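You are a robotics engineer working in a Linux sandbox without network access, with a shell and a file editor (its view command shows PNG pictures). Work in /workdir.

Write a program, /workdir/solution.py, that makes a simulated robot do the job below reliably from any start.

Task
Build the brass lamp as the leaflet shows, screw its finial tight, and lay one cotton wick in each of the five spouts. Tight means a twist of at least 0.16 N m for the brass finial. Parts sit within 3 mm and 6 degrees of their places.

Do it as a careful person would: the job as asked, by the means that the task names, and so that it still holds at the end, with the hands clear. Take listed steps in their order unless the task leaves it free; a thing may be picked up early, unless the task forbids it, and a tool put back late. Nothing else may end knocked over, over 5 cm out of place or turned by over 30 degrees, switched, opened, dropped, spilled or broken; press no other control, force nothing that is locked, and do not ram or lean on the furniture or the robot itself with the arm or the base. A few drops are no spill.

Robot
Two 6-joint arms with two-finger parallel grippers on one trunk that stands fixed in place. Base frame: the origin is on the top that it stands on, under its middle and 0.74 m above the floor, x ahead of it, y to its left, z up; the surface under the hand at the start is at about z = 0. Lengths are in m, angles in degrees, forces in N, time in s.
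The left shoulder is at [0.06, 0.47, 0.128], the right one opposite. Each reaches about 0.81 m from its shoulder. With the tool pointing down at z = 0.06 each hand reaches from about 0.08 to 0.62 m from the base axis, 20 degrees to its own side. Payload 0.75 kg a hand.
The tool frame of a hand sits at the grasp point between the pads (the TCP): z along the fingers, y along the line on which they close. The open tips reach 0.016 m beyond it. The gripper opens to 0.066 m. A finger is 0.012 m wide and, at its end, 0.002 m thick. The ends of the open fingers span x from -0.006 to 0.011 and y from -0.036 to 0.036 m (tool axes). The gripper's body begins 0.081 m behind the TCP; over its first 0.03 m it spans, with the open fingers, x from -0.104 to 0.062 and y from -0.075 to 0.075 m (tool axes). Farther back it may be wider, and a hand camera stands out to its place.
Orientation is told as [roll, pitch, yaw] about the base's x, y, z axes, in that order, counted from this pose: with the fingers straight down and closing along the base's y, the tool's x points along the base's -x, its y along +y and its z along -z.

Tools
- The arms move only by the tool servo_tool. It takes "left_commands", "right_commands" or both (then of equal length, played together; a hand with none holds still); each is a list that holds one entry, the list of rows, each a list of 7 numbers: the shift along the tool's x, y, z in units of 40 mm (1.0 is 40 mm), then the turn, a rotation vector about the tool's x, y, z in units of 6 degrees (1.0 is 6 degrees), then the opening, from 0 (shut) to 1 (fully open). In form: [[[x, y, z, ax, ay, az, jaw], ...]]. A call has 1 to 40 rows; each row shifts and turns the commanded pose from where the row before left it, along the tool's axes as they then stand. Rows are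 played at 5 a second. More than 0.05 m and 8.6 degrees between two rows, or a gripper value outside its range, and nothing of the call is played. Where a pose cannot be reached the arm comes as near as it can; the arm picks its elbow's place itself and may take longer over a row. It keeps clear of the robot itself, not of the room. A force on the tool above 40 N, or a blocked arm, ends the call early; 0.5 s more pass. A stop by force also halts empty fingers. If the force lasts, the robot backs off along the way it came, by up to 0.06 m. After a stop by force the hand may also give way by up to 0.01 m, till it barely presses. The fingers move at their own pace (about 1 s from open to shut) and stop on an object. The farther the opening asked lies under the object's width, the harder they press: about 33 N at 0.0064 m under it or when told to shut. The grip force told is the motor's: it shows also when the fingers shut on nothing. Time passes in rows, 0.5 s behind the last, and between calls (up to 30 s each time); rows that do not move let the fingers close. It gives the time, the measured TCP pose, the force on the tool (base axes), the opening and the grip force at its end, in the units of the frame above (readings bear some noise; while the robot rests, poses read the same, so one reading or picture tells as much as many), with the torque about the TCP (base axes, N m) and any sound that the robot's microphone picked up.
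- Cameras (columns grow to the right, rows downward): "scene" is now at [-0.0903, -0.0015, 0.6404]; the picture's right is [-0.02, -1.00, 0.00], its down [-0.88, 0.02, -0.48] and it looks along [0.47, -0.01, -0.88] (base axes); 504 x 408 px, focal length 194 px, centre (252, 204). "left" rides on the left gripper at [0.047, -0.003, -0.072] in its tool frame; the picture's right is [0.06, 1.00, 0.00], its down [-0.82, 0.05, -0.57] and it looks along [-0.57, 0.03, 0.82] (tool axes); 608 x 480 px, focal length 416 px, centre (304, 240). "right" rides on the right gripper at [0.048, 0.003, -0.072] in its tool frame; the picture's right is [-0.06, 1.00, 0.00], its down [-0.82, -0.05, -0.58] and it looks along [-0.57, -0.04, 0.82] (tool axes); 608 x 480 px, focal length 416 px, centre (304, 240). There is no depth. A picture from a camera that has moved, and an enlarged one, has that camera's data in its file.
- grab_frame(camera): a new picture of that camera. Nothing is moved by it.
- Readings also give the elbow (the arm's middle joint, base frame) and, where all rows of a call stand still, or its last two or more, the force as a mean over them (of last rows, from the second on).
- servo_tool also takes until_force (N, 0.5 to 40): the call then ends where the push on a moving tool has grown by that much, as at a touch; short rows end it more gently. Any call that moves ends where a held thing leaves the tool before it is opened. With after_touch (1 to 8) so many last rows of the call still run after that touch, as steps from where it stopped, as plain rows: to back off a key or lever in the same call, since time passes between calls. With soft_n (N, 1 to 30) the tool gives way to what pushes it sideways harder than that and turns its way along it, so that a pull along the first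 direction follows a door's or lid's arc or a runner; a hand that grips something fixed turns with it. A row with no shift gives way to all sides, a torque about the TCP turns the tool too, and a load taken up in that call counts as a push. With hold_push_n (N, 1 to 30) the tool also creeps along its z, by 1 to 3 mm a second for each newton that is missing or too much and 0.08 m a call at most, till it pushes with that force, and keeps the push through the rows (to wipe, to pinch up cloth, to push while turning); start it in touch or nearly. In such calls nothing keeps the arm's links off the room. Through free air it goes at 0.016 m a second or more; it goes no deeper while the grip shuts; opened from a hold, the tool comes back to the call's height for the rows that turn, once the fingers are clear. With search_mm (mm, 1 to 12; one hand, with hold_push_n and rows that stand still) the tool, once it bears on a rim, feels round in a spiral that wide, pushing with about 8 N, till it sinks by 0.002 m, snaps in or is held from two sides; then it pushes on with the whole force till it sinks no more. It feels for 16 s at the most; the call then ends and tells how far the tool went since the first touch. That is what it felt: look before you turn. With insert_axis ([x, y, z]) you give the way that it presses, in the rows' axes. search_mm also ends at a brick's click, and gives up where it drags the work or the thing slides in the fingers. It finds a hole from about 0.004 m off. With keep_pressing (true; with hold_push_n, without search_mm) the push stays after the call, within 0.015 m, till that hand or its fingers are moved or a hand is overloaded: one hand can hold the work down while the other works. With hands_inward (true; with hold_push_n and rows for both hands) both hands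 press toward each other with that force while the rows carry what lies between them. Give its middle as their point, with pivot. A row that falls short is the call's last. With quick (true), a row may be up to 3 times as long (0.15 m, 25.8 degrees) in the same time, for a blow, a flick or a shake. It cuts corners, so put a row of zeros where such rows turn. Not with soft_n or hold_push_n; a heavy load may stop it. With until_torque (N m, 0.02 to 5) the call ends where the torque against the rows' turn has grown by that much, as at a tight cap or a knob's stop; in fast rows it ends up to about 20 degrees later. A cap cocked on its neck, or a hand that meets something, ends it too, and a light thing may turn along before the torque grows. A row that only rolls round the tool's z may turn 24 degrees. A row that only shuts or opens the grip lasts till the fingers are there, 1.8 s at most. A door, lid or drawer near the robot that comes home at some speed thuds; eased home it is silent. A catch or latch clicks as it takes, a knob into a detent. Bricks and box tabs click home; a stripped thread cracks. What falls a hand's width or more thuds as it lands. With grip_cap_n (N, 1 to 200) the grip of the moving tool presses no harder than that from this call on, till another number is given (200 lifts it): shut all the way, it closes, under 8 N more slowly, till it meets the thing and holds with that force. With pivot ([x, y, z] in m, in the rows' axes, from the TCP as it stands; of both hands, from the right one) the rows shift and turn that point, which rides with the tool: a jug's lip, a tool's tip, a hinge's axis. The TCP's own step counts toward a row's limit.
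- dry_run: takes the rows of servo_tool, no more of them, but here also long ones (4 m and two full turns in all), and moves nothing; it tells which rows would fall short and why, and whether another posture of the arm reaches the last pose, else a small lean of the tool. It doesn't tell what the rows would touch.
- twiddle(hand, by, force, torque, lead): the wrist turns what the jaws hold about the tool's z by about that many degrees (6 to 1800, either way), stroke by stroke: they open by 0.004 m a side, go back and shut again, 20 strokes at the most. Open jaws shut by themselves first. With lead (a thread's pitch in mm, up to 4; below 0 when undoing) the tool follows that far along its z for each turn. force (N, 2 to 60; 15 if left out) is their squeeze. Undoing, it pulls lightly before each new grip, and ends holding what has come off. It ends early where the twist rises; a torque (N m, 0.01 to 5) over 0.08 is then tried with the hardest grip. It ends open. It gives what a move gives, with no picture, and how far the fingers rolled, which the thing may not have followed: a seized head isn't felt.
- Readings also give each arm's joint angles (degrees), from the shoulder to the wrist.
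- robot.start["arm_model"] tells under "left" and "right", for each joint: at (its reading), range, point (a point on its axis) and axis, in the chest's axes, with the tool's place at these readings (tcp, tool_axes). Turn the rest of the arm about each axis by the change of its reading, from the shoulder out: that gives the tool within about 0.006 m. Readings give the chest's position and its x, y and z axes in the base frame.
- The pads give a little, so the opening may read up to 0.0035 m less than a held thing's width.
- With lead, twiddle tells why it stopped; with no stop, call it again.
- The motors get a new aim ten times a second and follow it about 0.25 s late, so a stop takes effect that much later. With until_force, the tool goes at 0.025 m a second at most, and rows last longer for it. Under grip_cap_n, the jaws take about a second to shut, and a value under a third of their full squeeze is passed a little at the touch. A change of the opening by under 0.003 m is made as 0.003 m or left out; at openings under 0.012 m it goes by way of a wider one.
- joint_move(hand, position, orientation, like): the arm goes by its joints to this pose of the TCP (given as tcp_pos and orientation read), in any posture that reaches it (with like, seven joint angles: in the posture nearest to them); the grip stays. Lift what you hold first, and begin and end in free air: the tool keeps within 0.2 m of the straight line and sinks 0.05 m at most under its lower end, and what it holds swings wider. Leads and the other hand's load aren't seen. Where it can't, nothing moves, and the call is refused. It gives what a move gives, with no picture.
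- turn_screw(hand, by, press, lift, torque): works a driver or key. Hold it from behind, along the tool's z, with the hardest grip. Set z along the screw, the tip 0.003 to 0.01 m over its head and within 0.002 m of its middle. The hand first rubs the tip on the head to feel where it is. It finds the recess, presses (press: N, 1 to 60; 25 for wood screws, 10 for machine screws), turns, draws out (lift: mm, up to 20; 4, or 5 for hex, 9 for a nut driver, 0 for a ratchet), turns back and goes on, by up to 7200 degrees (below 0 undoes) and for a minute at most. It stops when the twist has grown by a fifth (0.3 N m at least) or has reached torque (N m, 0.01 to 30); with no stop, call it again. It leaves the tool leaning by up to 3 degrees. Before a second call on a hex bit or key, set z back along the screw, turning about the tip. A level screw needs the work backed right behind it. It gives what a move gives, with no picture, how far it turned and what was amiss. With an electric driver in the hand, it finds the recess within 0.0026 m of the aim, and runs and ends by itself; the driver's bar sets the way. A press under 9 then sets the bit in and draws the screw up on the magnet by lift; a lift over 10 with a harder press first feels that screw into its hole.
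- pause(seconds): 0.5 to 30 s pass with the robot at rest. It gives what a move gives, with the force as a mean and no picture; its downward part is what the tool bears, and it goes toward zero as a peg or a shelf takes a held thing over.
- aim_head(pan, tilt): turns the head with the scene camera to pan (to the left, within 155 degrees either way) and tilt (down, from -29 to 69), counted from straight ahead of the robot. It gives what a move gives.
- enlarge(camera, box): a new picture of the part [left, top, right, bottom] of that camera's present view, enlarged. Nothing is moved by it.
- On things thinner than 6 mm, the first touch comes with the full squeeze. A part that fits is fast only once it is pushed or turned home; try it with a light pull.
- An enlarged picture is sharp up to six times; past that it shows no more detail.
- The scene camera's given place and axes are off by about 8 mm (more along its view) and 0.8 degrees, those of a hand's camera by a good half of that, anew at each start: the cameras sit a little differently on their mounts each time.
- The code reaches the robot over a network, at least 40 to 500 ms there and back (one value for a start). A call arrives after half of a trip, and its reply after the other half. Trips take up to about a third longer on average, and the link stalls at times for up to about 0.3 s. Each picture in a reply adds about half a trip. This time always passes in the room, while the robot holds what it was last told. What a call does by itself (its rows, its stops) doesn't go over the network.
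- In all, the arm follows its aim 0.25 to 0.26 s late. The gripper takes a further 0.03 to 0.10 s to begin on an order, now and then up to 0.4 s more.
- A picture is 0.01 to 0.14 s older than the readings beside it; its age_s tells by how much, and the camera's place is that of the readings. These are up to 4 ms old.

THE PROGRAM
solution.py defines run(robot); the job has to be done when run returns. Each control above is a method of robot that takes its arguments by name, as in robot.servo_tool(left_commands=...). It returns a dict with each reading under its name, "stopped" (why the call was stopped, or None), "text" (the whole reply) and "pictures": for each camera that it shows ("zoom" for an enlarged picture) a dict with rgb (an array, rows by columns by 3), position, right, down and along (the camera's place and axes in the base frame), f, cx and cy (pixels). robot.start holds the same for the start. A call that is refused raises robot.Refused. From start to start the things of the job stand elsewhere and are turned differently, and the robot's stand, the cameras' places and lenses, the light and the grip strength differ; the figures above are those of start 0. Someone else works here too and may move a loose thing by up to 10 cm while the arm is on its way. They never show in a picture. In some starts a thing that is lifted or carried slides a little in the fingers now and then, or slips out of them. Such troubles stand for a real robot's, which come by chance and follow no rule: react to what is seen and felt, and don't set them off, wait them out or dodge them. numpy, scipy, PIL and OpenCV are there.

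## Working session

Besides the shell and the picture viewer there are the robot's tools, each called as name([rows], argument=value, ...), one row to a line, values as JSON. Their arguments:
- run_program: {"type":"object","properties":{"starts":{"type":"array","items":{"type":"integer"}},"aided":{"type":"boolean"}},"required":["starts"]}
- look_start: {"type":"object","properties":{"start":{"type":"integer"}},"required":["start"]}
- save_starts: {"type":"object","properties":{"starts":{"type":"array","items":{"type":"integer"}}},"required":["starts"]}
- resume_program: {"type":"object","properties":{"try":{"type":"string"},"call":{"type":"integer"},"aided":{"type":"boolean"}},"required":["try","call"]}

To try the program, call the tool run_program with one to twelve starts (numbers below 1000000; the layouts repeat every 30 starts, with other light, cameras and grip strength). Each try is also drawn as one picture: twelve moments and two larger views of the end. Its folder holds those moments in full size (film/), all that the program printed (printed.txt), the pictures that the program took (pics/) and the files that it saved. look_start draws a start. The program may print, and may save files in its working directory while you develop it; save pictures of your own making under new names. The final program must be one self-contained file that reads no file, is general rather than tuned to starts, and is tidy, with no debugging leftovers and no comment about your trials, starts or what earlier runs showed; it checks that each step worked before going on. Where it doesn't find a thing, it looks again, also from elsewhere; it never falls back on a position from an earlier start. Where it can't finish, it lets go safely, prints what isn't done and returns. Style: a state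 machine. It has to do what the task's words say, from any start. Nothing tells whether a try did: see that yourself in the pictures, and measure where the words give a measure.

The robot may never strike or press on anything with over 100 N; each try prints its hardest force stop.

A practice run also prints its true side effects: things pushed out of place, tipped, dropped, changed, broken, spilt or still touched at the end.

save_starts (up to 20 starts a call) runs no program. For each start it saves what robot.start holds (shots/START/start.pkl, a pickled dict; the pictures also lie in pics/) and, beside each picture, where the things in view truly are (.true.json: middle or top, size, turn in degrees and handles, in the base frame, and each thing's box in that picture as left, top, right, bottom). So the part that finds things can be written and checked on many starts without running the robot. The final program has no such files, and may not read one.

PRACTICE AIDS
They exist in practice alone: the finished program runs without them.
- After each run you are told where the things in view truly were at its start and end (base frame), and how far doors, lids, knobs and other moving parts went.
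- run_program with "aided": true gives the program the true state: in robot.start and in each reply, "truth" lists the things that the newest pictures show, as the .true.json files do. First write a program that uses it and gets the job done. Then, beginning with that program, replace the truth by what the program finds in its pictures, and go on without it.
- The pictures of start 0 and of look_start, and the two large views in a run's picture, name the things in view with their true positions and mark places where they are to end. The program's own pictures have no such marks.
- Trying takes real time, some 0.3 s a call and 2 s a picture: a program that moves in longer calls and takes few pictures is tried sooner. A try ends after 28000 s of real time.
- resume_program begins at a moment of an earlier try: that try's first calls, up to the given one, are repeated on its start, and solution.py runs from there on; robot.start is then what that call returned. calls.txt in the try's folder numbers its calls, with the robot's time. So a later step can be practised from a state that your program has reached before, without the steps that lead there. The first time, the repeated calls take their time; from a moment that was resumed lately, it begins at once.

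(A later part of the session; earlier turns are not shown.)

```bash
cd /workdir && cat src/g_plan.py src/h_rig.py
```

```text
# ---------------------------------------------------------------------------- planning

def picking_play(part):
    """How much wider than the part the fingers open to take it."""
    return part.shape.play if part.in_dish else 16 * MM


def posture_cost(arm, q):
    """Low for postures in which the arm moves freely and precisely, infinite if forbidden."""
    _, _, elbow, forearm, wrist, hand = np.moveaxis(np.abs(q) / DEG, -1, 0)
    cost = (2 * ramp(wrist, 35, 11) + ramp(wrist, 112, 124) + 3 * ramp(elbow, 40, 20)
            + 2 * ramp(elbow, 140, 156) + (forearm / 90) ** 2 + ramp(hand, 130, 171))
    for shunned in arm.shunned:
        cost = cost + 4 * ramp(norm(q - shunned), 45 * DEG, 15 * DEG)
    return np.where(arm.linkage.allows(q, 4 * DEG), cost, np.inf)


def rate(world, arm, stages, width=FULL_OPENING, skip=(), others=None, room=1 * MM):
    """The cost of passing the tool through the stages, each a list of candidate poses.

    It is infinite where a pose is out of reach or leaves less than room to something.
    """
    q = np.stack([arm.joints(stage) for stage in stages], 1)
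    cost = posture_cost(arm, q).max(1)
    cost[np.abs(np.diff(q, axis=1)).max((1, 2), initial=0) > 70 * DEG] = np.inf
    for stage in range(len(stages)):
        left = np.nonzero(np.isfinite(cost))[0]
        for some in np.array_split(left, 1 + len(left) // 300) if len(left) else ():
            balls = arm_balls(arm, q[some, stage], width)
            ground, furniture, parts = world.gaps(balls, skip).min(-1)
            gap = np.minimum.reduce([furniture, parts, own_gap(arm, q[some, stage]) + room + 0.008])
            if others is not None:
                gap = np.minimum(gap, ball_gaps(balls, others).min(-1) - 0.012)
            clear = (gap > room) & (ground > room / 2)
            cost[some] += np.where(clear, 3 * ramp(gap, room + 0.012, room) / len(stages), np.inf)
    return cost


def backed_off(tool, distance=0.05):
    """The pose from which the tool approaches a grasp, and to which it withdraws."""
    return tool.shifted(distance * (0.15 * UP - tool.axis))


@dataclass
class Transfer:
    """How an arm takes a part (grip: the tool in the part's axes) and where it lets it go.

    start is the part's pose, turned by whichever of its symmetries suits the grip.
    """
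    cost: float
    arm: Arm
    part: Part
    start: Pose
    grip: Pose
    width: float
    goal: Pose


def plan_transfer(world, arms, part, grasps, goals, goal_costs, hover):
    """The cheapest way to bring a part to one of the goals, coming down from the height hover."""
    shape, best = part.shape, None
    grasps = [(grip, width) for grip, width in grasps
              if np.min(shape.distance(grip.apply(hand_balls(width + 3 * MM)[:, :3]))
                        - hand_balls(width)[:, 3]) > -0.5 * MM]
    grips, width = Pose.stack([grip for grip, _ in grasps]), max(width for _, width in grasps)
    turns = Pose.upright(np.zeros(3), shape.spins())
    if shape.reversible:
        over = Pose(shape.height * UP, turn(X, math.pi)) @ turns
        turns = Pose(np.vstack([turns.p, over.p]), np.vstack([turns.R, over.R]))

    def askew(tools):
        """A cost for fingers that don't close level with each other."""
        return (np.maximum(np.abs(tools.R[:, 2, 1]) - abs(grips.R[0, 2, 1]), 0) / 0.25) ** 2

    picks = (part.pose @ turns @ grips[:, None]).flattened()
    for arm in arms:
        stages = [picks, backed_off(picks, 0.025), backed_off(picks), picks.shifted(0.04 * UP)]
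        crossing = 3 * ramp(-arm.side * part.middle[1], -0.05, 0.2)
        pick_costs = askew(picks) + crossing + rate(world, arm, stages, width + picking_play(part), [part])
        pick_costs = pick_costs.reshape(len(grasps), -1)
        for index in np.argsort(pick_costs.min(1)):
            cost, start = pick_costs[index].min(), part.pose @ turns[np.argmin(pick_costs[index])]
            if cost >= (best.cost if best else np.inf):
                break
            grip, places = grips[index], goals @ grips[index]
            above = places.shifted(np.outer(hover - goals.p[:, 2], UP))
            stages = [places, backed_off(places, shape.withdrawal), Pose((places.p + above.p) / 2, places.R),
                      above]
            costs = (cost + goal_costs + askew(places) + rate(world, arm, stages, width + shape.play, [part])
                     + 0.25 * np.nan_to_num(norm(arm.joints(places) - arm.joints(start @ grip))))
            if costs.min() < (best.cost if best else np.inf):
                best = Transfer(costs.min(), arm, part, start, grip, width, goals[np.argmin(costs)])
    return best


def plan_threading(world, arms, part):
    """To the rod; where the hand can't follow all the way, the part slides the rest."""
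    slides = np.array([1, 10, 20, 30, 40, 55])[:, None] * MM
    spins = np.arange(0, 360, 10) * DEG
    goals = Pose.upright(world.rod(SEATS[part.shape] + slides[..., None]), spins).flattened()
    return plan_transfer(world, arms, part, part.shape.grasps(range(-30, 61, 5)), goals,
                         (goals.p[:, 2] - SEATS[part.shape]) / 0.012, ROD_TOP + 0.02)


def plan_wick(world, arms, wick, seat):
    """To its seat in the dish, rolled about its length if that helps the arm."""
    goals = (seat @ Pose.upright(np.zeros(3), np.arange(0, 360, 10) * DEG)).shifted(2 * MM * UP)
    return plan_transfer(world, arms, wick, WICK.grasps([*range(-135, -44, 5), *range(45, 136, 5)]), goals,
                         0.0, seat.p[2] + 0.04)


@dataclass
class Stroke:
    """How an arm turns the finial: with the tool at this tilt, half either way from a heading."""
    arm: Arm
    tilt: int
    yaw: float
    half: float

    @property
    def step(self):
        """The turn per row that keeps the wrist at an easy pace."""
        return min(22 * DEG, 0.065 / max(math.sin(self.tilt * DEG), 0.01))

    @property
    def pace(self):
        return self.half / (20 + 4 * self.half / self.step)

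    def tool(self, point):
        """The tool's pose in the middle of a stroke, with the finial's foot at that point."""
        return Pose.upright(point, self.yaw) @ next(FINIAL.grasps([self.tilt]))[0]


def plan_strokes(world, arms, skip):
    """The longest sweep about the rod for each arm and each tilt, the quickest first."""
    yaws, strokes = np.arange(0, 360, 5) * DEG, []
    for arm in arms:
        for tilt in range(0, 41, 5):
            stages = [Stroke(arm, tilt, yaws, 0).tool(world.rod(z)) for z in (ROD_TOP + 5 * MM, SEATS[FINIAL])]
            q = arm.joints(stages[0])
            free = np.isfinite(rate(world, arm, stages, 2 * FINIAL.radius + FINIAL.play, skip))
            free &= (q[:, 2] > 27 * DEG) & (q[:, 4] > 20 * DEG)
            onward = free & np.roll(free, -1) & (np.abs(np.roll(q, -1, 0) - q).max(1) < 15 * DEG)
            runs = [np.argmin(np.roll(onward, -first)) for first in range(len(yaws))]
            half = min(max(runs) * 2.5 * DEG, 150 * DEG)
            if half > 15 * DEG:
                strokes.append(Stroke(arm, tilt, yaws[np.argmax(runs)] + max(runs) * 2.5 * DEG, half))
    return sorted(strokes, key=lambda stroke: -stroke.pace)


def plan_screwing(world, stroke, part):
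    """To the rod's tip, held as the stroke needs it."""
    goals = Pose.upright(world.rod(ROD_TOP), np.array([stroke.yaw]))
    return plan_transfer(world, [stroke.arm], part, [next(FINIAL.grasps([stroke.tilt]))], goals, 0.0,
                         ROD_TOP + 0.02)


def free_spots(world, part, taker, count=10):
    """Roomy places on the board, near the lamp or near the arm that is to take the part next."""
    grid = np.stack(np.meshgrid(np.arange(-0.1, 0.091, 0.03), np.arange(-0.24, 0.241, 0.03), BOARD_TOP), -1)
    spots = world.board.apply(grid.reshape(-1, 3))
    size = max(part.shape.radius, part.shape.height / 2) + 0.01
    gap = np.minimum(world.parts_distance(spots + 0.015 * UP, [part]), world.rails_distance(spots)) - size
    cost = 2 * ramp(gap, 0.045, 0) + norm(flat(spots - world.foot.pose.p)) / 0.15
    if taker:
        cost += 8 * ramp(norm(flat(spots - taker.linkage.shoulder)), 0.35, 0.65)
    order = [index for index in np.argsort(cost) if gap[index] > 0]
    chosen = []
    for index in order:
        if len(chosen) < count and all(norm(spots[index] - spots[other]) > 0.05 for other in chosen):
            chosen.append(index)
    return spots[chosen], cost[chosen]


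def plan_standing(world, arms, part, taker=None):
    """To a free place on the board, upright."""
    spots, costs = free_spots(world, part, taker)
    goals = Pose.upright(spots[:, None], np.arange(0, 360, 20) * DEG).flattened()
    return plan_transfer(world, arms, part, part.shape.grasps(range(-60, 71, 5)), goals,
                         np.repeat(costs, 18), 0.06)


def plan_laying(world, arms, part, taker=None):
    """To a free place, on its side with its top toward a shoulder, where it is easily stood up."""
    shape, goals, goal_costs = part.shape, [], []
    tilt = shape.rests[np.argmin(np.abs(shape.rests - math.pi / 2))]
    for spot, cost in zip(*free_spots(world, part, taker)):
        toward = min((arm.linkage.shoulder - spot for arm in arms), key=norm)
        for yaw in math.atan2(toward[1], toward[0]) + np.array([-30, 30]) * DEG:
            for spin in (0, math.pi):
                axes = turn(UP, yaw) @ turn(Y, tilt) @ turn(UP, spin)
                goals.append(world.rested(shape, Pose(spot + 0.03 * UP - axes @ shape.middle, axes)))
                goal_costs.append(cost)
    return plan_transfer(world, arms, part, shape.grasps(range(-170, 181, 10)), Pose.stack(goals),
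                         np.array(goal_costs), 0.07)


def viewpoints(arm, targets, yaws, tilts, distances, dip=0.0):
    """Tool poses whose camera has a target at dip beyond its middle, away from the fingers."""
    mount = arm.calibration.mount
    offsets = mount.p + np.outer(distances, turn(Y, dip) @ mount.axis)
    axes = tool_axes(np.radians(yaws)[:, None], np.radians(tilts)).reshape(-1, 1, 3, 3)
    return Pose(np.reshape(targets, (-1, 1, 1, 3)) - (axes @ offsets[..., None])[..., 0], axes).flattened()


def plan_calibration(world, arm, random, count=7):
    """Postures that look at the board's corners and edges and differ as much as they can."""
    spots = np.array([[-1, 1, 0], [1, 1, 0], [-1, 0.4, 0], [1, 0.3, 0]]) * [*BOARD_HALF, 0] * [1, arm.side, 1]
    poses = viewpoints(arm, world.board.apply(spots), range(0, 360, 20), (-10, 10, 30, 45), (0.2, 0.3), 8 * DEG)
    cost = rate(world, arm, [poses], room=0.035) + 0.5 * random.random(len(poses.p))
    cost[poses.p[:, 2] < 0.08] = np.inf
    q = arm.joints(poses[cost < min(cost.min() + 2.5, 1e3)])
    chosen = [arm.q]
    for _ in range(count if len(q) else 0):
        apart = norm((q[:, None] - np.array(chosen)) * [1.5, 1.5, 1, 1, 1, 0.5]).min(1)
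        chosen.append(q[np.argmax(apart)])
    tour, chosen = chosen[:1], chosen[1:]
    while chosen:
        tour.append(chosen.pop(np.argmin(norm(np.array(chosen) - tour[-1]))))
    return tour[1:]


def plan_view(world, arm, target, tilts, distances, dip=8 * DEG):
    """The easiest posture from which the camera sees the target, or None."""
    poses = viewpoints(arm, target, range(0, 360, 20), tilts, distances, dip)
    cost = rate(world, arm, [poses], room=0.02)
    return arm.joints(poses[np.argmin(cost)]) if np.isfinite(cost.min()) else None


def plan_watching(world, arm, slopes, points, others, screen, wanted):
    """A posture from which the camera sees the points at the rod's tip from the side.

    slopes are the angles (degrees) at which it may look down, others balls to keep clear of
    and screen those that may hide the points. The view should show offsets along wanted.
    """
    target = world.rod(ROD_TOP + 0.01)
    poses = viewpoints(arm, target, range(0, 360, 10), 47 - np.array(slopes), (0.19, 0.23), 8 * DEG)
    poses = Pose(np.vstack([poses.p, arm.pose.p]), np.vstack([poses.R, arm.pose.R[None]]))
    cost = rate(world, arm, [poses], others=others, room=0.008)
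    cameras = poses @ arm.calibration.mount
    sights = target - cameras.p
    slope = angle_between(sights[-1], UP) / DEG - 90
    stays = (angle_between(cameras.axis[-1], sights[-1]) < 12 * DEG and norm(sights[-1]) < 0.25
             and min(slopes) - 3 < slope < max(slopes) + 3)
    cost[-1] += -2 if stays else np.inf
    across = norm(np.cross(unit(flat(sights)), wanted))
    cost += norm(wanted) * (6 * ramp(across, 0.95, 0.5) + 20 * ramp(across, 0.5, 0))
    for index in np.nonzero(np.isfinite(cost))[0]:
        cost[index] += 5 * hidden_by(screen, cameras.p[index], points).mean()
    if not np.isfinite(cost.min()):
        raise Setback(f"the {arm.name} hand finds no place to watch the rod from")
    return arm.joints(poses[np.argmin(cost)])


def waypoints_near(arm, ends, random, count=70):
    """Random postures round each end of a route and above the way between them."""
    sizes = random.choice([0.02, 0.04, 0.08], (count, 1))
    twists = sizes * (random.normal(size=(count, 6)) * [1, 1, 0.7, 3, 3, 3] + [0, 0, 1.2, 0, 0, 0])
    twists[:3] = np.outer([0.05, 0.12, 0.2], [0, 0, 1, 0, 0, 0])
    between = ends[0] + random.random((count, 6)) * (ends[1] - ends[0])
    between += random.random((count, 1)) * (np.radians([0, -25, 100, 0, 85, 0]) - between) * [0, 1, 1, 1, 1, 0]
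    between[:, 0] += random.normal(size=count) * 20 * DEG
    q = np.vstack([between] + [arm.joints(arm.calibration.tool(end).nudged(twists)) for end in ends])
    return q[arm.linkage.allows(q)]


def plan_route(world, arm, goal, others, room, random):
    """Waypoints that take the arm to the goal's joint angles, or None."""
    def measure(q):
        balls = arm_balls(arm, q, max(arm.width, arm.jaw), arm.held)
        return balls[..., :3], np.vstack([world.gaps(balls), [ball_gaps(balls, others) - 0.01]])

    def free(q):
        """Where every ball keeps the room, or gains on what little it has at the ends."""
        places, gaps = measure(q)
        needed = np.minimum(*(gap - 2 * MM + 0.25 * norm(places - place) for place, gap in zip(
            end_places, np.moveaxis(end_gaps, 1, 0)[:, :, None])))
        return (own_gap(arm, q) > own_room) & np.all(gaps > np.minimum(needed, room), (0, 2))

    def obstacle(a, b):
        """A posture between a and b that isn't free, or None."""
        path = np.linspace(a, b, 3 + int(np.abs(b - a) @ [0.5, 0.5, 0.4, 0.2, 0.2, 0.1] / 0.02))[1:-1]
        for some in (path[::5], path):
            blocked = some[~free(some)]
            if len(blocked):
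                return blocked[len(blocked) // 2]
        return None

    ends = np.array([arm.q, goal])
    end_places, end_gaps = measure(ends)
    own_room = min(0, own_gap(arm, ends).min() - 3 * MM)
    if obstacle(*ends) is None:
        return ends[1:]
    nodes = waypoints_near(arm, ends, random)
    nodes = np.vstack([ends, nodes[free(nodes)]])
    weights = np.array([2, 2, 2, 1, 1, 0.5])
    starts = (nodes * weights)[:, None]
    stops = starts.swapaxes(0, 1)
    lengths = norm(stops - starts) + 0.3
    checked = np.zeros(lengths.shape, bool)
    for _ in range(150):
        onward, route = dijkstra(lengths, indices=1, return_predecessors=True)[1], [0]
        if onward[0] < 0:
            break
        while route[-1] != 1:
            route.append(onward[route[-1]])
        for a, b in sorted(zip(route, route[1:]), key=min):
            blocked = None if checked[a, b] else obstacle(nodes[a], nodes[b])
            if blocked is not None:
                lengths[a, b] = lengths[b, a] = np.inf
                lengths += 0.3 * ~checked * ramp(rod_distance(blocked * weights, starts, stops), 0.35, 0)
                break
            checked[a, b] = checked[b, a] = True
        else:
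            return nodes[route[1:]]
    return None


# ---------------------------------------------------------------------------- the robot

class Rig:
    """The two arms and three cameras, and the moves and looks that the steps share."""

    def __init__(self, robot):
        self.robot = robot
        self.arms = {name: Arm(robot, name) for name in ("left", "right")}
        self.lenses = {name: Picture(data) for name, data in robot.start["pictures"].items()}
        self.head = self.world = None
        self.room, self.random = 0.035, np.random.default_rng(0)

    def other(self, arm):
        return self.arms["left" if arm.name == "right" else "right"]

    def look(self, camera, target=None, half=0.0):
        """A new picture; with a target, enlarged to show that far round it."""
        arm = self.arms.get(camera)
        if target is None:
            picture = Picture(self.robot.grab_frame(camera=camera)["pictures"][camera])
        else:
            lens = self.lenses[camera]
            lens.pose = arm.calibration.camera(arm.q) if arm else self.head
            reach = lens.size * np.clip(half * lens.scale(target) / lens.size[1], 1 / 12, 0.5)
            middle = np.clip(lens.project(target), reach, lens.size - reach)
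            box = np.rint([*(middle - reach), *(middle + reach)]).astype(int).tolist()
            picture = Picture(self.robot.enlarge(camera=camera, box=box)["pictures"]["zoom"])
        if arm:
            arm.q = arm.linkage.inverse(picture.told @ arm.calibration.told_mount.inverse())
            picture.pose = arm.calibration.camera(arm.q)
        elif self.head:
            picture.pose = self.head
        return picture

    def travel(self, arm, goal, speed=0.04):
        """Takes the arm to these joint angles, moving the other one away if it is in the way."""
        if not arm.linkage.allows(goal, 0):
            raise Setback(f"the {arm.name} arm can't reach there")
        if not arm.tracked:
            arm.jump(arm.q)
        if np.abs(goal - arm.q).max() < 0.5 * DEG:
            return
        other = self.other(arm)
        for room in (self.room, self.room / 2, self.room / 4):
            for make_way in (False, True):
                others = arm_balls(other, other.q, other.width, other.held)
                blocked = ball_gaps(arm_balls(arm, goal, arm.jaw, arm.held), others).min() < 0.01
                if (make_way or blocked) and not other.held and not arm.parking:
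                    self.park(other)
                    others = arm_balls(other, other.q, other.width)
                route = plan_route(self.world, arm, goal, others, room, self.random)
                if route is not None:
                    arm.follow(arm.timed(route, speed), still=1)
                    arm.tracked = np.abs(arm.q - goal).max() < 3 * DEG
                    if not arm.tracked:
                        raise Setback(f"the {arm.name} arm didn't arrive")
                    return
        arm.shunned.append(goal)
        raise Setback(f"the {arm.name} arm finds no free way")

    def park(self, arm):
        """Puts the hand high up on its own side, out of the head camera's view of the board."""
        arm.parking = True
        try:
            self.travel(arm, np.radians([-10 * arm.side, -20, 100, 0, 80, 0]))
        finally:
            arm.parking = False

    def clear_hands(self):
        for arm in self.arms.values():
            self.park(arm)

    def find_board(self):
        for tilt in (None, 60, 69, 50):
            if tilt:
                self.robot.aim_head(pan=0, tilt=tilt)
            self.head = None
            picture = self.look("scene")
            board = find_board(picture)
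            if board:
                board = self.world.board if self.world and self.world.foot else board
                fit = sight_board(picture, board, (0.01, 1 * DEG), (12, 6, 3, 2))
                log("board", board.p, fit.support)  # dev
                if fit.support > 0.4:
                    self.head = corrected_camera(picture, fit)
                    return board
        raise Setback("the work board isn't in sight")

    def calibrate(self, arm):
        """Finds where the hand and its camera truly are, from the fingers and the board's edges."""
        calibration = arm.calibration = Calibration(arm.linkage, arm.calibration.told_mount)
        views = []

        def sight(q, picture, sure):
            picture.pose = calibration.camera(q)
            fit = sight_board(picture, self.world.board, *(
                ((0.004, 1 * DEG), (15, 6, 3)) if sure else ((0.012, 3 * DEG), (60, 25, 8, 4, 3))))
            if fit.support * fit.count > 15:
                calibration.add_board(q, picture, fit)

        for goal in plan_calibration(self.world, arm, self.random):
            try:
                self.travel(arm, goal)
            except Setback as setback:
                log("calibration view skipped", setback)  # dev
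                continue
            picture = self.look(arm.name)
            picture.pose = calibration.mount
            eye = Pose(picture.pose.p, np.eye(3))
            fit = fit_outline(lambda picture, pose: finger_outline(picture, pose @ eye.inverse(), arm.width),
                              [picture], eye, spread(0.006, 0.8 * DEG), (40, 20, 8, 4, 3), trust=4)
            if fit.support > 0.4:
                calibration.add_fingers(picture, fit)
                calibration.solve()
            views.append((arm.q, picture))
            sight(*views[-1], len(calibration.sightings) > 3)
            calibration.solve()
            log("cal", len(views), fit.support, np.degrees(calibration.offsets))  # dev
        for _ in range(2):
            calibration.sightings = []
            for view in views:
                sight(*view, True)
            misfits = calibration.solve()
        log("calibrated", arm.name, misfits, np.degrees(calibration.offsets), calibration.values[6:9] / MM, np.degrees(calibration.values[9:12]), calibration.values[12:15] / MM)  # dev
        if (np.sum(misfits < 6) < 5 or not calibration.finger_sightings
                or np.abs(calibration.values / calibration.DOUBT).max() > 5):
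            calibration.set(np.zeros(18))
            raise Setback(f"the {arm.name} arm's views of the board don't agree")
        arm.calibrated = True

    def hand_screen(self, *arms):
        """The hands as balls that may hide things from a camera, less the camera's own housing."""
        return np.vstack([moved_balls(arm.pose, hand_balls(arm.width)) for arm in arms])
```

```bash
cd /workdir && sed -n 1,400p src/i_job.py
```

```text
# ---------------------------------------------------------------------------- the job

class Estimate:
    """The uncertainty of a level offset or lean that is seen from one side at a time."""

    def __init__(self, doubt, noise):
        self.covariance, self.noise = np.diag([doubt, doubt, 0]) ** 2, noise

    def correction(self, aside, surprise):
        """What to add, when the value along aside was seen to be greater than thought by surprise."""
        gain = self.covariance @ aside / (aside @ self.covariance @ aside + self.noise ** 2)
        self.covariance = self.covariance - np.outer(gain, aside) @ self.covariance
        return gain * surprise

    def age(self):
        self.covariance = self.covariance + np.diag([1, 1, 0]) * (2 * self.noise) ** 2

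    def worst(self):
        """The direction in which it is least known, and the doubt that way."""
        values, vectors = np.linalg.eigh(self.covariance)
        return vectors[:, 2] * np.sign(vectors[:, 2] @ heading(1.0)), math.sqrt(values[2])


class Job(Rig):
    """The state machine. Each state does one step, checks it and returns the next state."""
    PATIENCE, INSPECTIONS, TIME_LIMIT = 7, 5, 2700
    HOVER = 5 * MM
    # Depths under the rod's tip at which a piece is checked on its way down.
    DEPTHS = np.array([6.5, 17.5, 29, 41, 55, 75, 100, 125, 150, 175, 200]) * MM
    # The finial seats after about six turns: it runs freely till the first angle and is home by the second.
    FREE_TURN, FULL_TURN, SHORT_STROKE = 1980 * DEG, 2700 * DEG, 45 * DEG

    def __init__(self, robot):
        super().__init__(robot)
        self.plan = self.placing = self.offset = self.lean = self.missing = None
        self.setbacks = self.detours = self.inspections = 0
        self.stroke, self.turned, self.twists = None, 0.0, []
        self.screwed = self.tight = self.dish_found = self.inspected = False

    def run(self, state):
        while state:
            snap(self, state.__name__)  # dev
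            try:
                state = state()
            except (Setback, self.robot.Refused, ValueError) as setback:
                print("Setback:", setback)
                if isinstance(setback, ValueError): print(traceback.format_exc())  # dev
                self.setbacks += 1
                state = self.recover if self.setbacks < self.PATIENCE + 4 else None
        self.report()

    @property
    def hopeless(self):
        time = max(arm.reply["time"] for arm in self.arms.values())
        return self.setbacks >= self.PATIENCE or time > self.TIME_LIMIT

    def note_progress(self):
        self.setbacks = self.detours = 0
        for arm in self.arms.values():
            arm.shunned.clear()

    def finish(self):
        if self.world:
            self.clear_hands()
        return None

    def report(self):
        world = self.world
        undone = [f"the {shape.name} isn't on the lamp" for shape in SEATS if not (world and world.placed(shape))]
        if not self.tight:
            undone.append("the finial wasn't felt to be tight")
        empty = len(world.empty_seats()) if world and world.placed(DISH) else 5
        if empty or not self.inspected:
            undone.append(f"{empty} of the spouts have no wick in place" if empty else "the wicks aren't checked")
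        print("Not done: " + "; ".join(undone) + "." if undone else "The lamp is built.")

    # -------- getting to know the room

    def orient(self):
        """Finds the board and takes the hands out of the head camera's view."""
        self.world = World(self.find_board())
        for arm in self.arms.values():
            inward = unit(flat(arm.linkage.shoulder - arm.pose.p))
            arm.jump(arm.joints(arm.pose.shifted(0.025 * UP + 0.04 * inward)))
            self.park(arm)
        self.world = World(self.find_board())
        return self.survey

    def survey(self):
        """Finds the foot and all loose parts from the head."""
        world = self.world
        self.clear_hands()
        pictures = [self.look("scene", world.board.at([-0.03, y, BOARD_TOP]), 0.17) for y in (0, 0.18, -0.18)]
        self.find_foot(pictures[0])
        world.loose = [part for part in world.loose if part.in_dish]
        for shapes in ([DISH], [shape for shape in SEATS if shape is not DISH]):
            world.loose += recognise(pictures, [shape for shape in shapes if not world.placed(shape)], world,
                                     world.parts)
        for picture in pictures:
            self.note_wicks(picture)
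        wicks = [part.middle for part in world.loose if part.shape is WICK]
        if world.rails is None and wicks:
            world.rails = flat(world.on_board(np.median(wicks, 0)))
        for part in [world.foot] + world.loose:  # dev
            log("  ", part.shape.name, part.middle / MM, angle_between(part.pose.axis, UP) / DEG, part.score)  # dev
        return self.calibrate_arms

    def find_foot(self, picture):
        world = self.world
        if world.foot:
            screen = np.vstack([moved_balls(part.pose, part.shape.balls()) for part in world.built]
                               or np.zeros((1, 4)))
            prior = spread(np.array([10, 10, 0.3]) * MM, 0.2 * DEG)
            fit = fit_part(FOOT.outline, picture, world.foot.pose, prior, 12 * MM, screen)
            log("foot again", fit.support, fit.count, (fit.pose.p - world.foot.pose.p) / MM)  # dev
            if fit.support > 0.5:
                return world.move_lamp(fit.pose.p)
        found = recognise([picture], [FOOT], world)
        if not found:
            raise Setback("the lamp's foot isn't in sight")
        world.move_lamp(found[0].pose.p)

    def note_wicks(self, picture):
        for wick in find_wicks(picture, self.world):
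            if all(norm(wick.middle - part.middle) > 0.008 for part in self.world.loose):
                self.world.loose.append(wick)

    def calibrate_arms(self):
        for arm in self.arms.values():
            if not arm.calibrated:
                self.calibrate(arm)
                self.park(arm)
        self.room = 0.02
        return self.choose

    def search(self):
        """Looks for the missing part with the hands' cameras, all over the work area."""
        world, shape = self.world, self.missing
        for arm in self.arms.values():
            for x, y in ((0.05, 0.18), (-0.1, 0.2), (-0.16, 0.05), (0.1, 0.03), (0, 0.34)):
                goal = plan_view(world, arm, world.board.at([x, y * arm.side, 0]), (-25, -10), (0.26, 0.32))
                if goal is None:
                    continue
                arm.jaw = FULL_OPENING
                self.travel(arm, goal)
                picture = self.look(arm.name)
                if shape is WICK:
                    self.note_wicks(picture)
                else:
                    world.loose += recognise([picture], [shape], world, world.parts)
                if any(part.shape is shape for part in world.loose):
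                    return self.choose
            self.park(arm)
        if world.doubtful:
            print(f"The {shape.name} is nowhere else, so it is taken to be on the rod.")
            world.confirm()
            return self.choose
        self.setbacks += 2
        raise Setback(f"the {shape.name} is nowhere to be seen")

    # -------- choosing the next step

    def choose(self):
        """Finds the leaflet's next step and plans it."""
        world = self.world
        if self.hopeless:
            return self.finish
        shape = next((shape for shape in SEATS if not world.placed(shape)), WICK)
        parts = sorted((part for part in world.loose if part.shape is shape), key=lambda part: -part.middle[1])
        if shape is WICK:
            if not self.screwed:
                return self.reach_finial
            if not self.dish_found:
                return self.find_dish
            if not world.empty_seats() or not (parts or self.inspected):
                return self.inspect
        if not parts:
            self.missing = shape
            return self.search
        world.doubtful = None
        ways = {WICK: self.wick_ways, FINIAL: self.finial_ways}.get(shape, self.piece_ways)
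        for self.plan, self.placing in ways(*parts):
            if self.plan:
                log("plan", shape.name, self.placing.__name__, self.plan.arm.name, self.plan.cost, "tilt", angle_between(self.plan.grip.axis, -UP) / DEG, "goal", (self.plan.goal.p - world.rod(SEATS.get(shape, 0))) / MM, np.degrees(self.plan.arm.joints(self.plan.start @ self.plan.grip)).round(), np.degrees(self.plan.arm.joints(self.plan.goal @ self.plan.grip)).round())  # dev
                return self.pick
        raise Setback(f"neither hand can take the {shape.name}")

    def piece_ways(self, part):
        """Straight to the rod, or else first to a place from which that can be done."""
        arms = self.arms.values()
        yield plan_threading(self.world, arms, part), self.thread
        yield plan_standing(self.world, arms, part), self.set_down
        yield plan_laying(self.world, arms, part), self.set_down

    def finial_ways(self, part):
        arms = self.arms.values()
        strokes = plan_strokes(self.world, arms, [part])
        for self.stroke in strokes[:4]:
            yield plan_screwing(self.world, self.stroke, part), self.start_finial
        for stroke in strokes[:1]:
            yield plan_standing(self.world, arms, part, stroke.arm), self.set_down
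            yield plan_laying(self.world, arms, part, stroke.arm), self.set_down

    def wick_ways(self, *wicks):
        """A wick that lies amiss goes to the nearest spout; else the spouts are filled from the left."""
        world, arms = self.world, self.arms.values()
        for wick in wicks:
            if wick.in_dish:
                seat = min(world.empty_seats(), key=lambda seat: norm(seat.at(WICK.middle) - wick.middle))
                yield plan_wick(world, arms, wick, seat), self.lay_wick
        wicks = [wick for wick in wicks if not wick.in_dish]
        seat = max(world.empty_seats(),
                   key=lambda seat: norm(seat.at(WICK.middle) - self.arms["right"].linkage.shoulder))
        for wick in wicks:
            yield plan_wick(world, arms, wick, seat), self.lay_wick
        taker = min(arms, key=lambda arm: norm(seat.at(WICK.middle) - arm.linkage.shoulder))
        for wick in wicks:
            yield plan_laying(world, arms, wick, taker), self.set_down

    # -------- taking and putting

    def pick(self):
        """Has a last look at the part from close by, grips it and lifts it."""
        plan, world = self.plan, self.world
        arm, part, shape = plan.arm, plan.part, plan.part.shape
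        part.pose = plan.start
        arm.jaw = min(plan.width + picking_play(part), FULL_OPENING)
        self.travel(arm, arm.joints(backed_off(part.pose @ plan.grip)))
        part.pose = self.look_closely(arm, part)
        grasp = part.pose @ plan.grip
        arm.glide(backed_off(grasp, 0.012), still=1)
        if arm.settle(grasp, (1.2 if shape is WICK else 1.6) * MM) > 3 * MM:
            arm.shunned.append(arm.q)
            raise Setback(f"the fingers don't get round the {shape.name}")
        arm.set_jaw(0.0)
        log("closed", arm.width / MM, plan.width / MM, arm.reply[arm.name + "_grip_force"])  # dev
        world.loose.remove(part)
        off_centre = arm.pose.inverse().at(grasp.at(FINGERTIP)) * Y
        arm.held = Part(shape, (arm.pose.inverse() @ part.pose).shifted(-off_centre))
        self.check_grip(arm)
        arm.glide(arm.pose.shifted(0.04 * UP))
        self.check_load(arm)
        return self.placing

    def look_closely(self, arm, part):
        """The pose of a loose part as this hand's camera finds it."""
        shape = part.shape
        if part.in_dish:
            self.sight_dish(arm, part.middle)
            return part.pose.shifted(arm.bias)
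        picture = self.look(arm.name, part.middle, max(shape.radius, shape.height / 2) + 0.015)
        if shape is WICK:
            for wick in find_wicks(picture, self.world):
                log("close look", (wick.middle - part.middle) / MM, angle_between(wick.pose.axis, part.pose.axis) / DEG)  # dev
                axis = wick.pose.axis * np.sign(wick.pose.axis @ part.pose.axis)
                if norm(wick.middle - part.middle) < 0.01 and angle_between(axis, part.pose.axis) < 15 * DEG:
                    return Pose(wick.middle - axis * WICK.height / 2, swing(part.pose.axis, axis) @ part.pose.R)
        else:
            seen = fit_resting(shape, picture, part.pose, self.world, 5 * MM)
            log("close look", seen.score, seen.pose.minus(part.pose)[:3] / MM, seen.pose.minus(part.pose)[3:] / DEG)  # dev
            if seen.score > 0.6:
                return seen.pose
        arm.shunned.append(arm.joints(part.pose @ self.plan.grip))
        raise Setback(f"the {shape.name} isn't seen where it was")

    def check_grip(self, arm):
        if not 0.8 * self.plan.width - 2.5 * MM < arm.width < self.plan.width + 5 * MM:
            raise Setback(f"the {arm.held.shape.name} isn't in the fingers as it should be")

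    def check_load(self, arm):
        """Checks the grip, and sees how a brass part sits in the fingers now."""
        self.check_grip(arm)
        shape, pose = arm.held.shape, arm.load_pose
        if shape is WICK:
            return
        picture = self.look(arm.name, pose.at(shape.middle), max(shape.radius, shape.height / 2) + 0.015)
        fits = [fit_part(shape.outline, picture, pose, spread(search * MM, 2 * search * DEG), 1.5 * search * MM,
                         self.hand_screen(arm)) for search in (2, 6)]
        swung = angle_between(fits[1].pose.axis, pose.axis)
        fit = fits[int(fits[1].support > fits[0].support + 0.08 + 0.3 * swung)]
        twist = fit.pose.minus(pose)  # dev
        log("in hand", "%.2f %.2f" % (fits[0].support, fits[1].support), fit.count, twist[:3] @ arm.pose.R / MM, twist[3:] @ arm.pose.R / DEG, arm.width / MM)  # dev
        keep(picture=picture, shape=shape.name, pose=arm.load_pose, fit=fit.pose, screen=self.hand_screen(arm), kind="load")  # dev
        if fit.support > 0.35 + 0.3 * angle_between(fit.pose.axis, pose.axis):
            arm.held.pose = arm.pose.inverse() @ fit.pose

    def carry(self, arm, tool):
        self.travel(arm, arm.joints(tool), 0.03)
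        self.check_load(arm)

    def let_go(self, arm):
        shape = arm.held.shape
        arm.set_jaw(min(max(self.plan.width, arm.width) + shape.play, FULL_OPENING), 2)
        arm.held = None
        self.draw_back(arm, shape.withdrawal)

    def draw_back(self, arm, distance):
        """Draws the fingers back by that distance, or as far as the arm can."""
        path = arm.joints(backed_off(arm.pose, distance * np.linspace(0.1, 1, 10)[:, None]))
        path = path[np.cumprod(arm.linkage.allows(path)) > 0]
        if len(path):
            arm.follow(arm.timed(path, 0.015))

    def set_down(self):
        """Puts the held part on the board."""
        plan, world, arm = self.plan, self.world, self.plan.arm
        shape = arm.held.shape
        self.carry(arm, (plan.goal @ plan.grip).shifted(0.04 * UP))
        now = arm.load_pose
        goal = Pose(plan.goal.p, swing(now.axis, plan.goal.axis) @ now.R)
        tool = goal @ arm.held.pose.inverse()
        arm.glide(tool.shifted(0.006 * UP), still=1)
        arm.glide(tool.shifted(-1.5 * MM * UP), 0.003, still=1, touching=True)
        self.let_go(arm)
        world.loose.append(Part(shape, goal))
        self.detours += 1
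        if self.detours > 3:
            raise Setback(f"the {shape.name} is still awkward to take")
        return self.choose

    # -------- lining up with the rod

    def over_rod(self, arm, height, aside=0.0):
        """The tool's pose that has the held part upright on the rod's line, its foot at that height."""
        now = arm.load_pose
        if angle_between(now.axis, UP) > 30 * DEG:
            raise Setback(f"the {arm.held.shape.name} has swung in the fingers")
        place = Pose(self.world.rod(height) + arm.bias + aside, swing(now.axis, UP) @ now.R)
        return place @ arm.held.pose.inverse()

    def hover(self, arm, height, aside=0.0, tolerance=0.7 * MM):
        arm.settle(self.over_rod(arm, height, aside), np.array([tolerance, tolerance, 3 * MM]),
                   arm.held.pose.p, tries=3)

    def take_watch(self, arm, tools, wanted):
        """Moves the other hand to where it sees the held part and the rod's tip."""
        watcher, held = self.other(arm), arm.held
        balls = [arm_balls(arm, arm.joints(tool), min(arm.width + held.shape.play, FULL_OPENING), held)
                 for tool in [arm.pose] + tools]
        slopes = (8, 16) if self.world.placed(DISH) else (-7, 0) if held.shape is DISH else (-7, 0, 8)
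        goal = plan_watching(self.world, watcher, slopes, arm.load_pose.apply(held.shape.rings(12).reshape(-1, 3)),
                             np.vstack(balls), self.hand_screen(arm), wanted)
        watcher.jaw = FULL_OPENING
        self.travel(watcher, goal)

    def sight_load(self, arm, watcher):
        """Corrects the rod's place and the held part's lean by one camera's view of both."""
        world, shape = self.world, arm.held.shape
        lowest = max(ROD_TOP - 0.035, SEATS[shape] + (13 if shape is SLEEVE else 1) * MM)
        highest = arm.load_pose.p[2] + min(shape.height, 0.045)
        picture = self.look(watcher.name, world.rod((lowest + highest) / 2),
                            max((highest - lowest) / 2, shape.radius * 0.9) + 0.008)
        pose, rod, screen = arm.load_pose, world.rod(0) + watcher.bias, self.hand_screen(*{arm, watcher})
        fit = fit_part(shape.outline, picture, pose.shifted(watcher.bias - arm.bias), spread(2.5 * MM, 4 * DEG),
                       5 * MM, screen)
        eye = fit.pose.inverse().at(picture.pose.p)
        covered = shape.radius * max(eye[2] - ROD_TOP + fit.pose.p[2], 0) / norm(eye[:2])
        aside, offset, strength = rod_offset(
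            picture, rod, (lowest, min(ROD_TOP - 2 * MM, fit.pose.p[2] - covered - MM)), 5 * MM, screen)
        miss = (fit.pose.p - rod) @ aside - offset
        log("  sight", watcher.name, "sup %.2f n %d" % (fit.support, fit.count), "rod %.2f %.3f" % (offset / MM, strength), "miss %.2f (model %.2f) lean %.1f (%.1f)" % (miss / MM, (pose.p - world.rod(0) - arm.bias) @ aside / MM, fit.pose.axis @ aside / DEG, pose.axis @ aside / DEG), "dz %.1f" % ((fit.pose.p - pose.p)[2] / MM), aside[:2])  # dev
        keep(picture=picture, shape=shape.name, pose=pose, fit=fit.pose, rod=rod, screen=screen, kind="sight")  # dev
        if fit.support < 0.3 or fit.count < 20 or strength < 0.05:
            if watcher is not arm:
                watcher.shunned.append(watcher.q)
            return
        arm.bias = arm.bias - self.offset.correction(aside, miss - (pose.p - world.rod(0) - arm.bias) @ aside)
        if watcher is not arm:
            watcher.bias = watcher.bias + offset * aside
            axis = pose.axis + self.lean.correction(aside, (fit.pose.axis - pose.axis) @ aside)
            arm.held.pose = arm.pose.inverse() @ Pose(pose.p, swing(pose.axis, axis) @ pose.R)

    def present(self, arm):
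        goal = self.plan.goal @ self.plan.grip
        self.carry(arm, goal.shifted((ROD_TOP + 0.02 - self.plan.goal.p[2]) * UP + arm.bias))

    def line_up(self, arm, later):
        """Holds the part just over the rod, lined up from two sides; later are tool poses to keep free."""
        self.offset, self.lean = Estimate(3 * MM, 0.25 * MM), Estimate(2 * DEG, 0.4 * DEG)
        self.hover(arm, ROD_TOP + 0.011, tolerance=2 * MM)
        if arm.held.shape is not DISH and norm(flat(arm.calibration.camera(arm.q).p - arm.load_pose.p)) > 0.022:
            self.sight_load(arm, arm)
        for _ in range(4):
            direction, doubt = self.offset.worst()
            if doubt < 0.75 * MM:
                break
            self.take_watch(arm, later, direction * (np.trace(self.offset.covariance) < 1.9 * doubt ** 2))
            self.sight_load(arm, self.other(arm))
        if self.offset.worst()[1] > 2.5 * MM:
            raise Setback(f"the {arm.held.shape.name} and the rod aren't seen well enough")
        log("aligned", arm.bias / MM, self.offset.worst(), "lean", arm.load_pose.axis[:2] / DEG)  # dev
        self.hover(arm, ROD_TOP + self.HOVER)

    def wiggle(self, arm):
        """Presses the caught part down lightly and tugs it to one side after another; tells if it gave."""
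        caught = arm.load_pose.p[2]
        sides = self.random.uniform(0, 2 * math.pi) + 0.8 * math.pi * np.repeat(np.arange(5), 2)
        tugs = np.vstack([2.5 * MM * heading(sides), np.zeros(3)])
        arm.follow(arm.joints(self.over_rod(arm, caught - 4.5 * MM, tugs)), still=1, touching=True)
        log("  wiggled", (arm.load_pose.p - self.world.rod(ROD_TOP) - arm.bias) / MM, "from %.1f" % ((caught - ROD_TOP) / MM))  # dev
```

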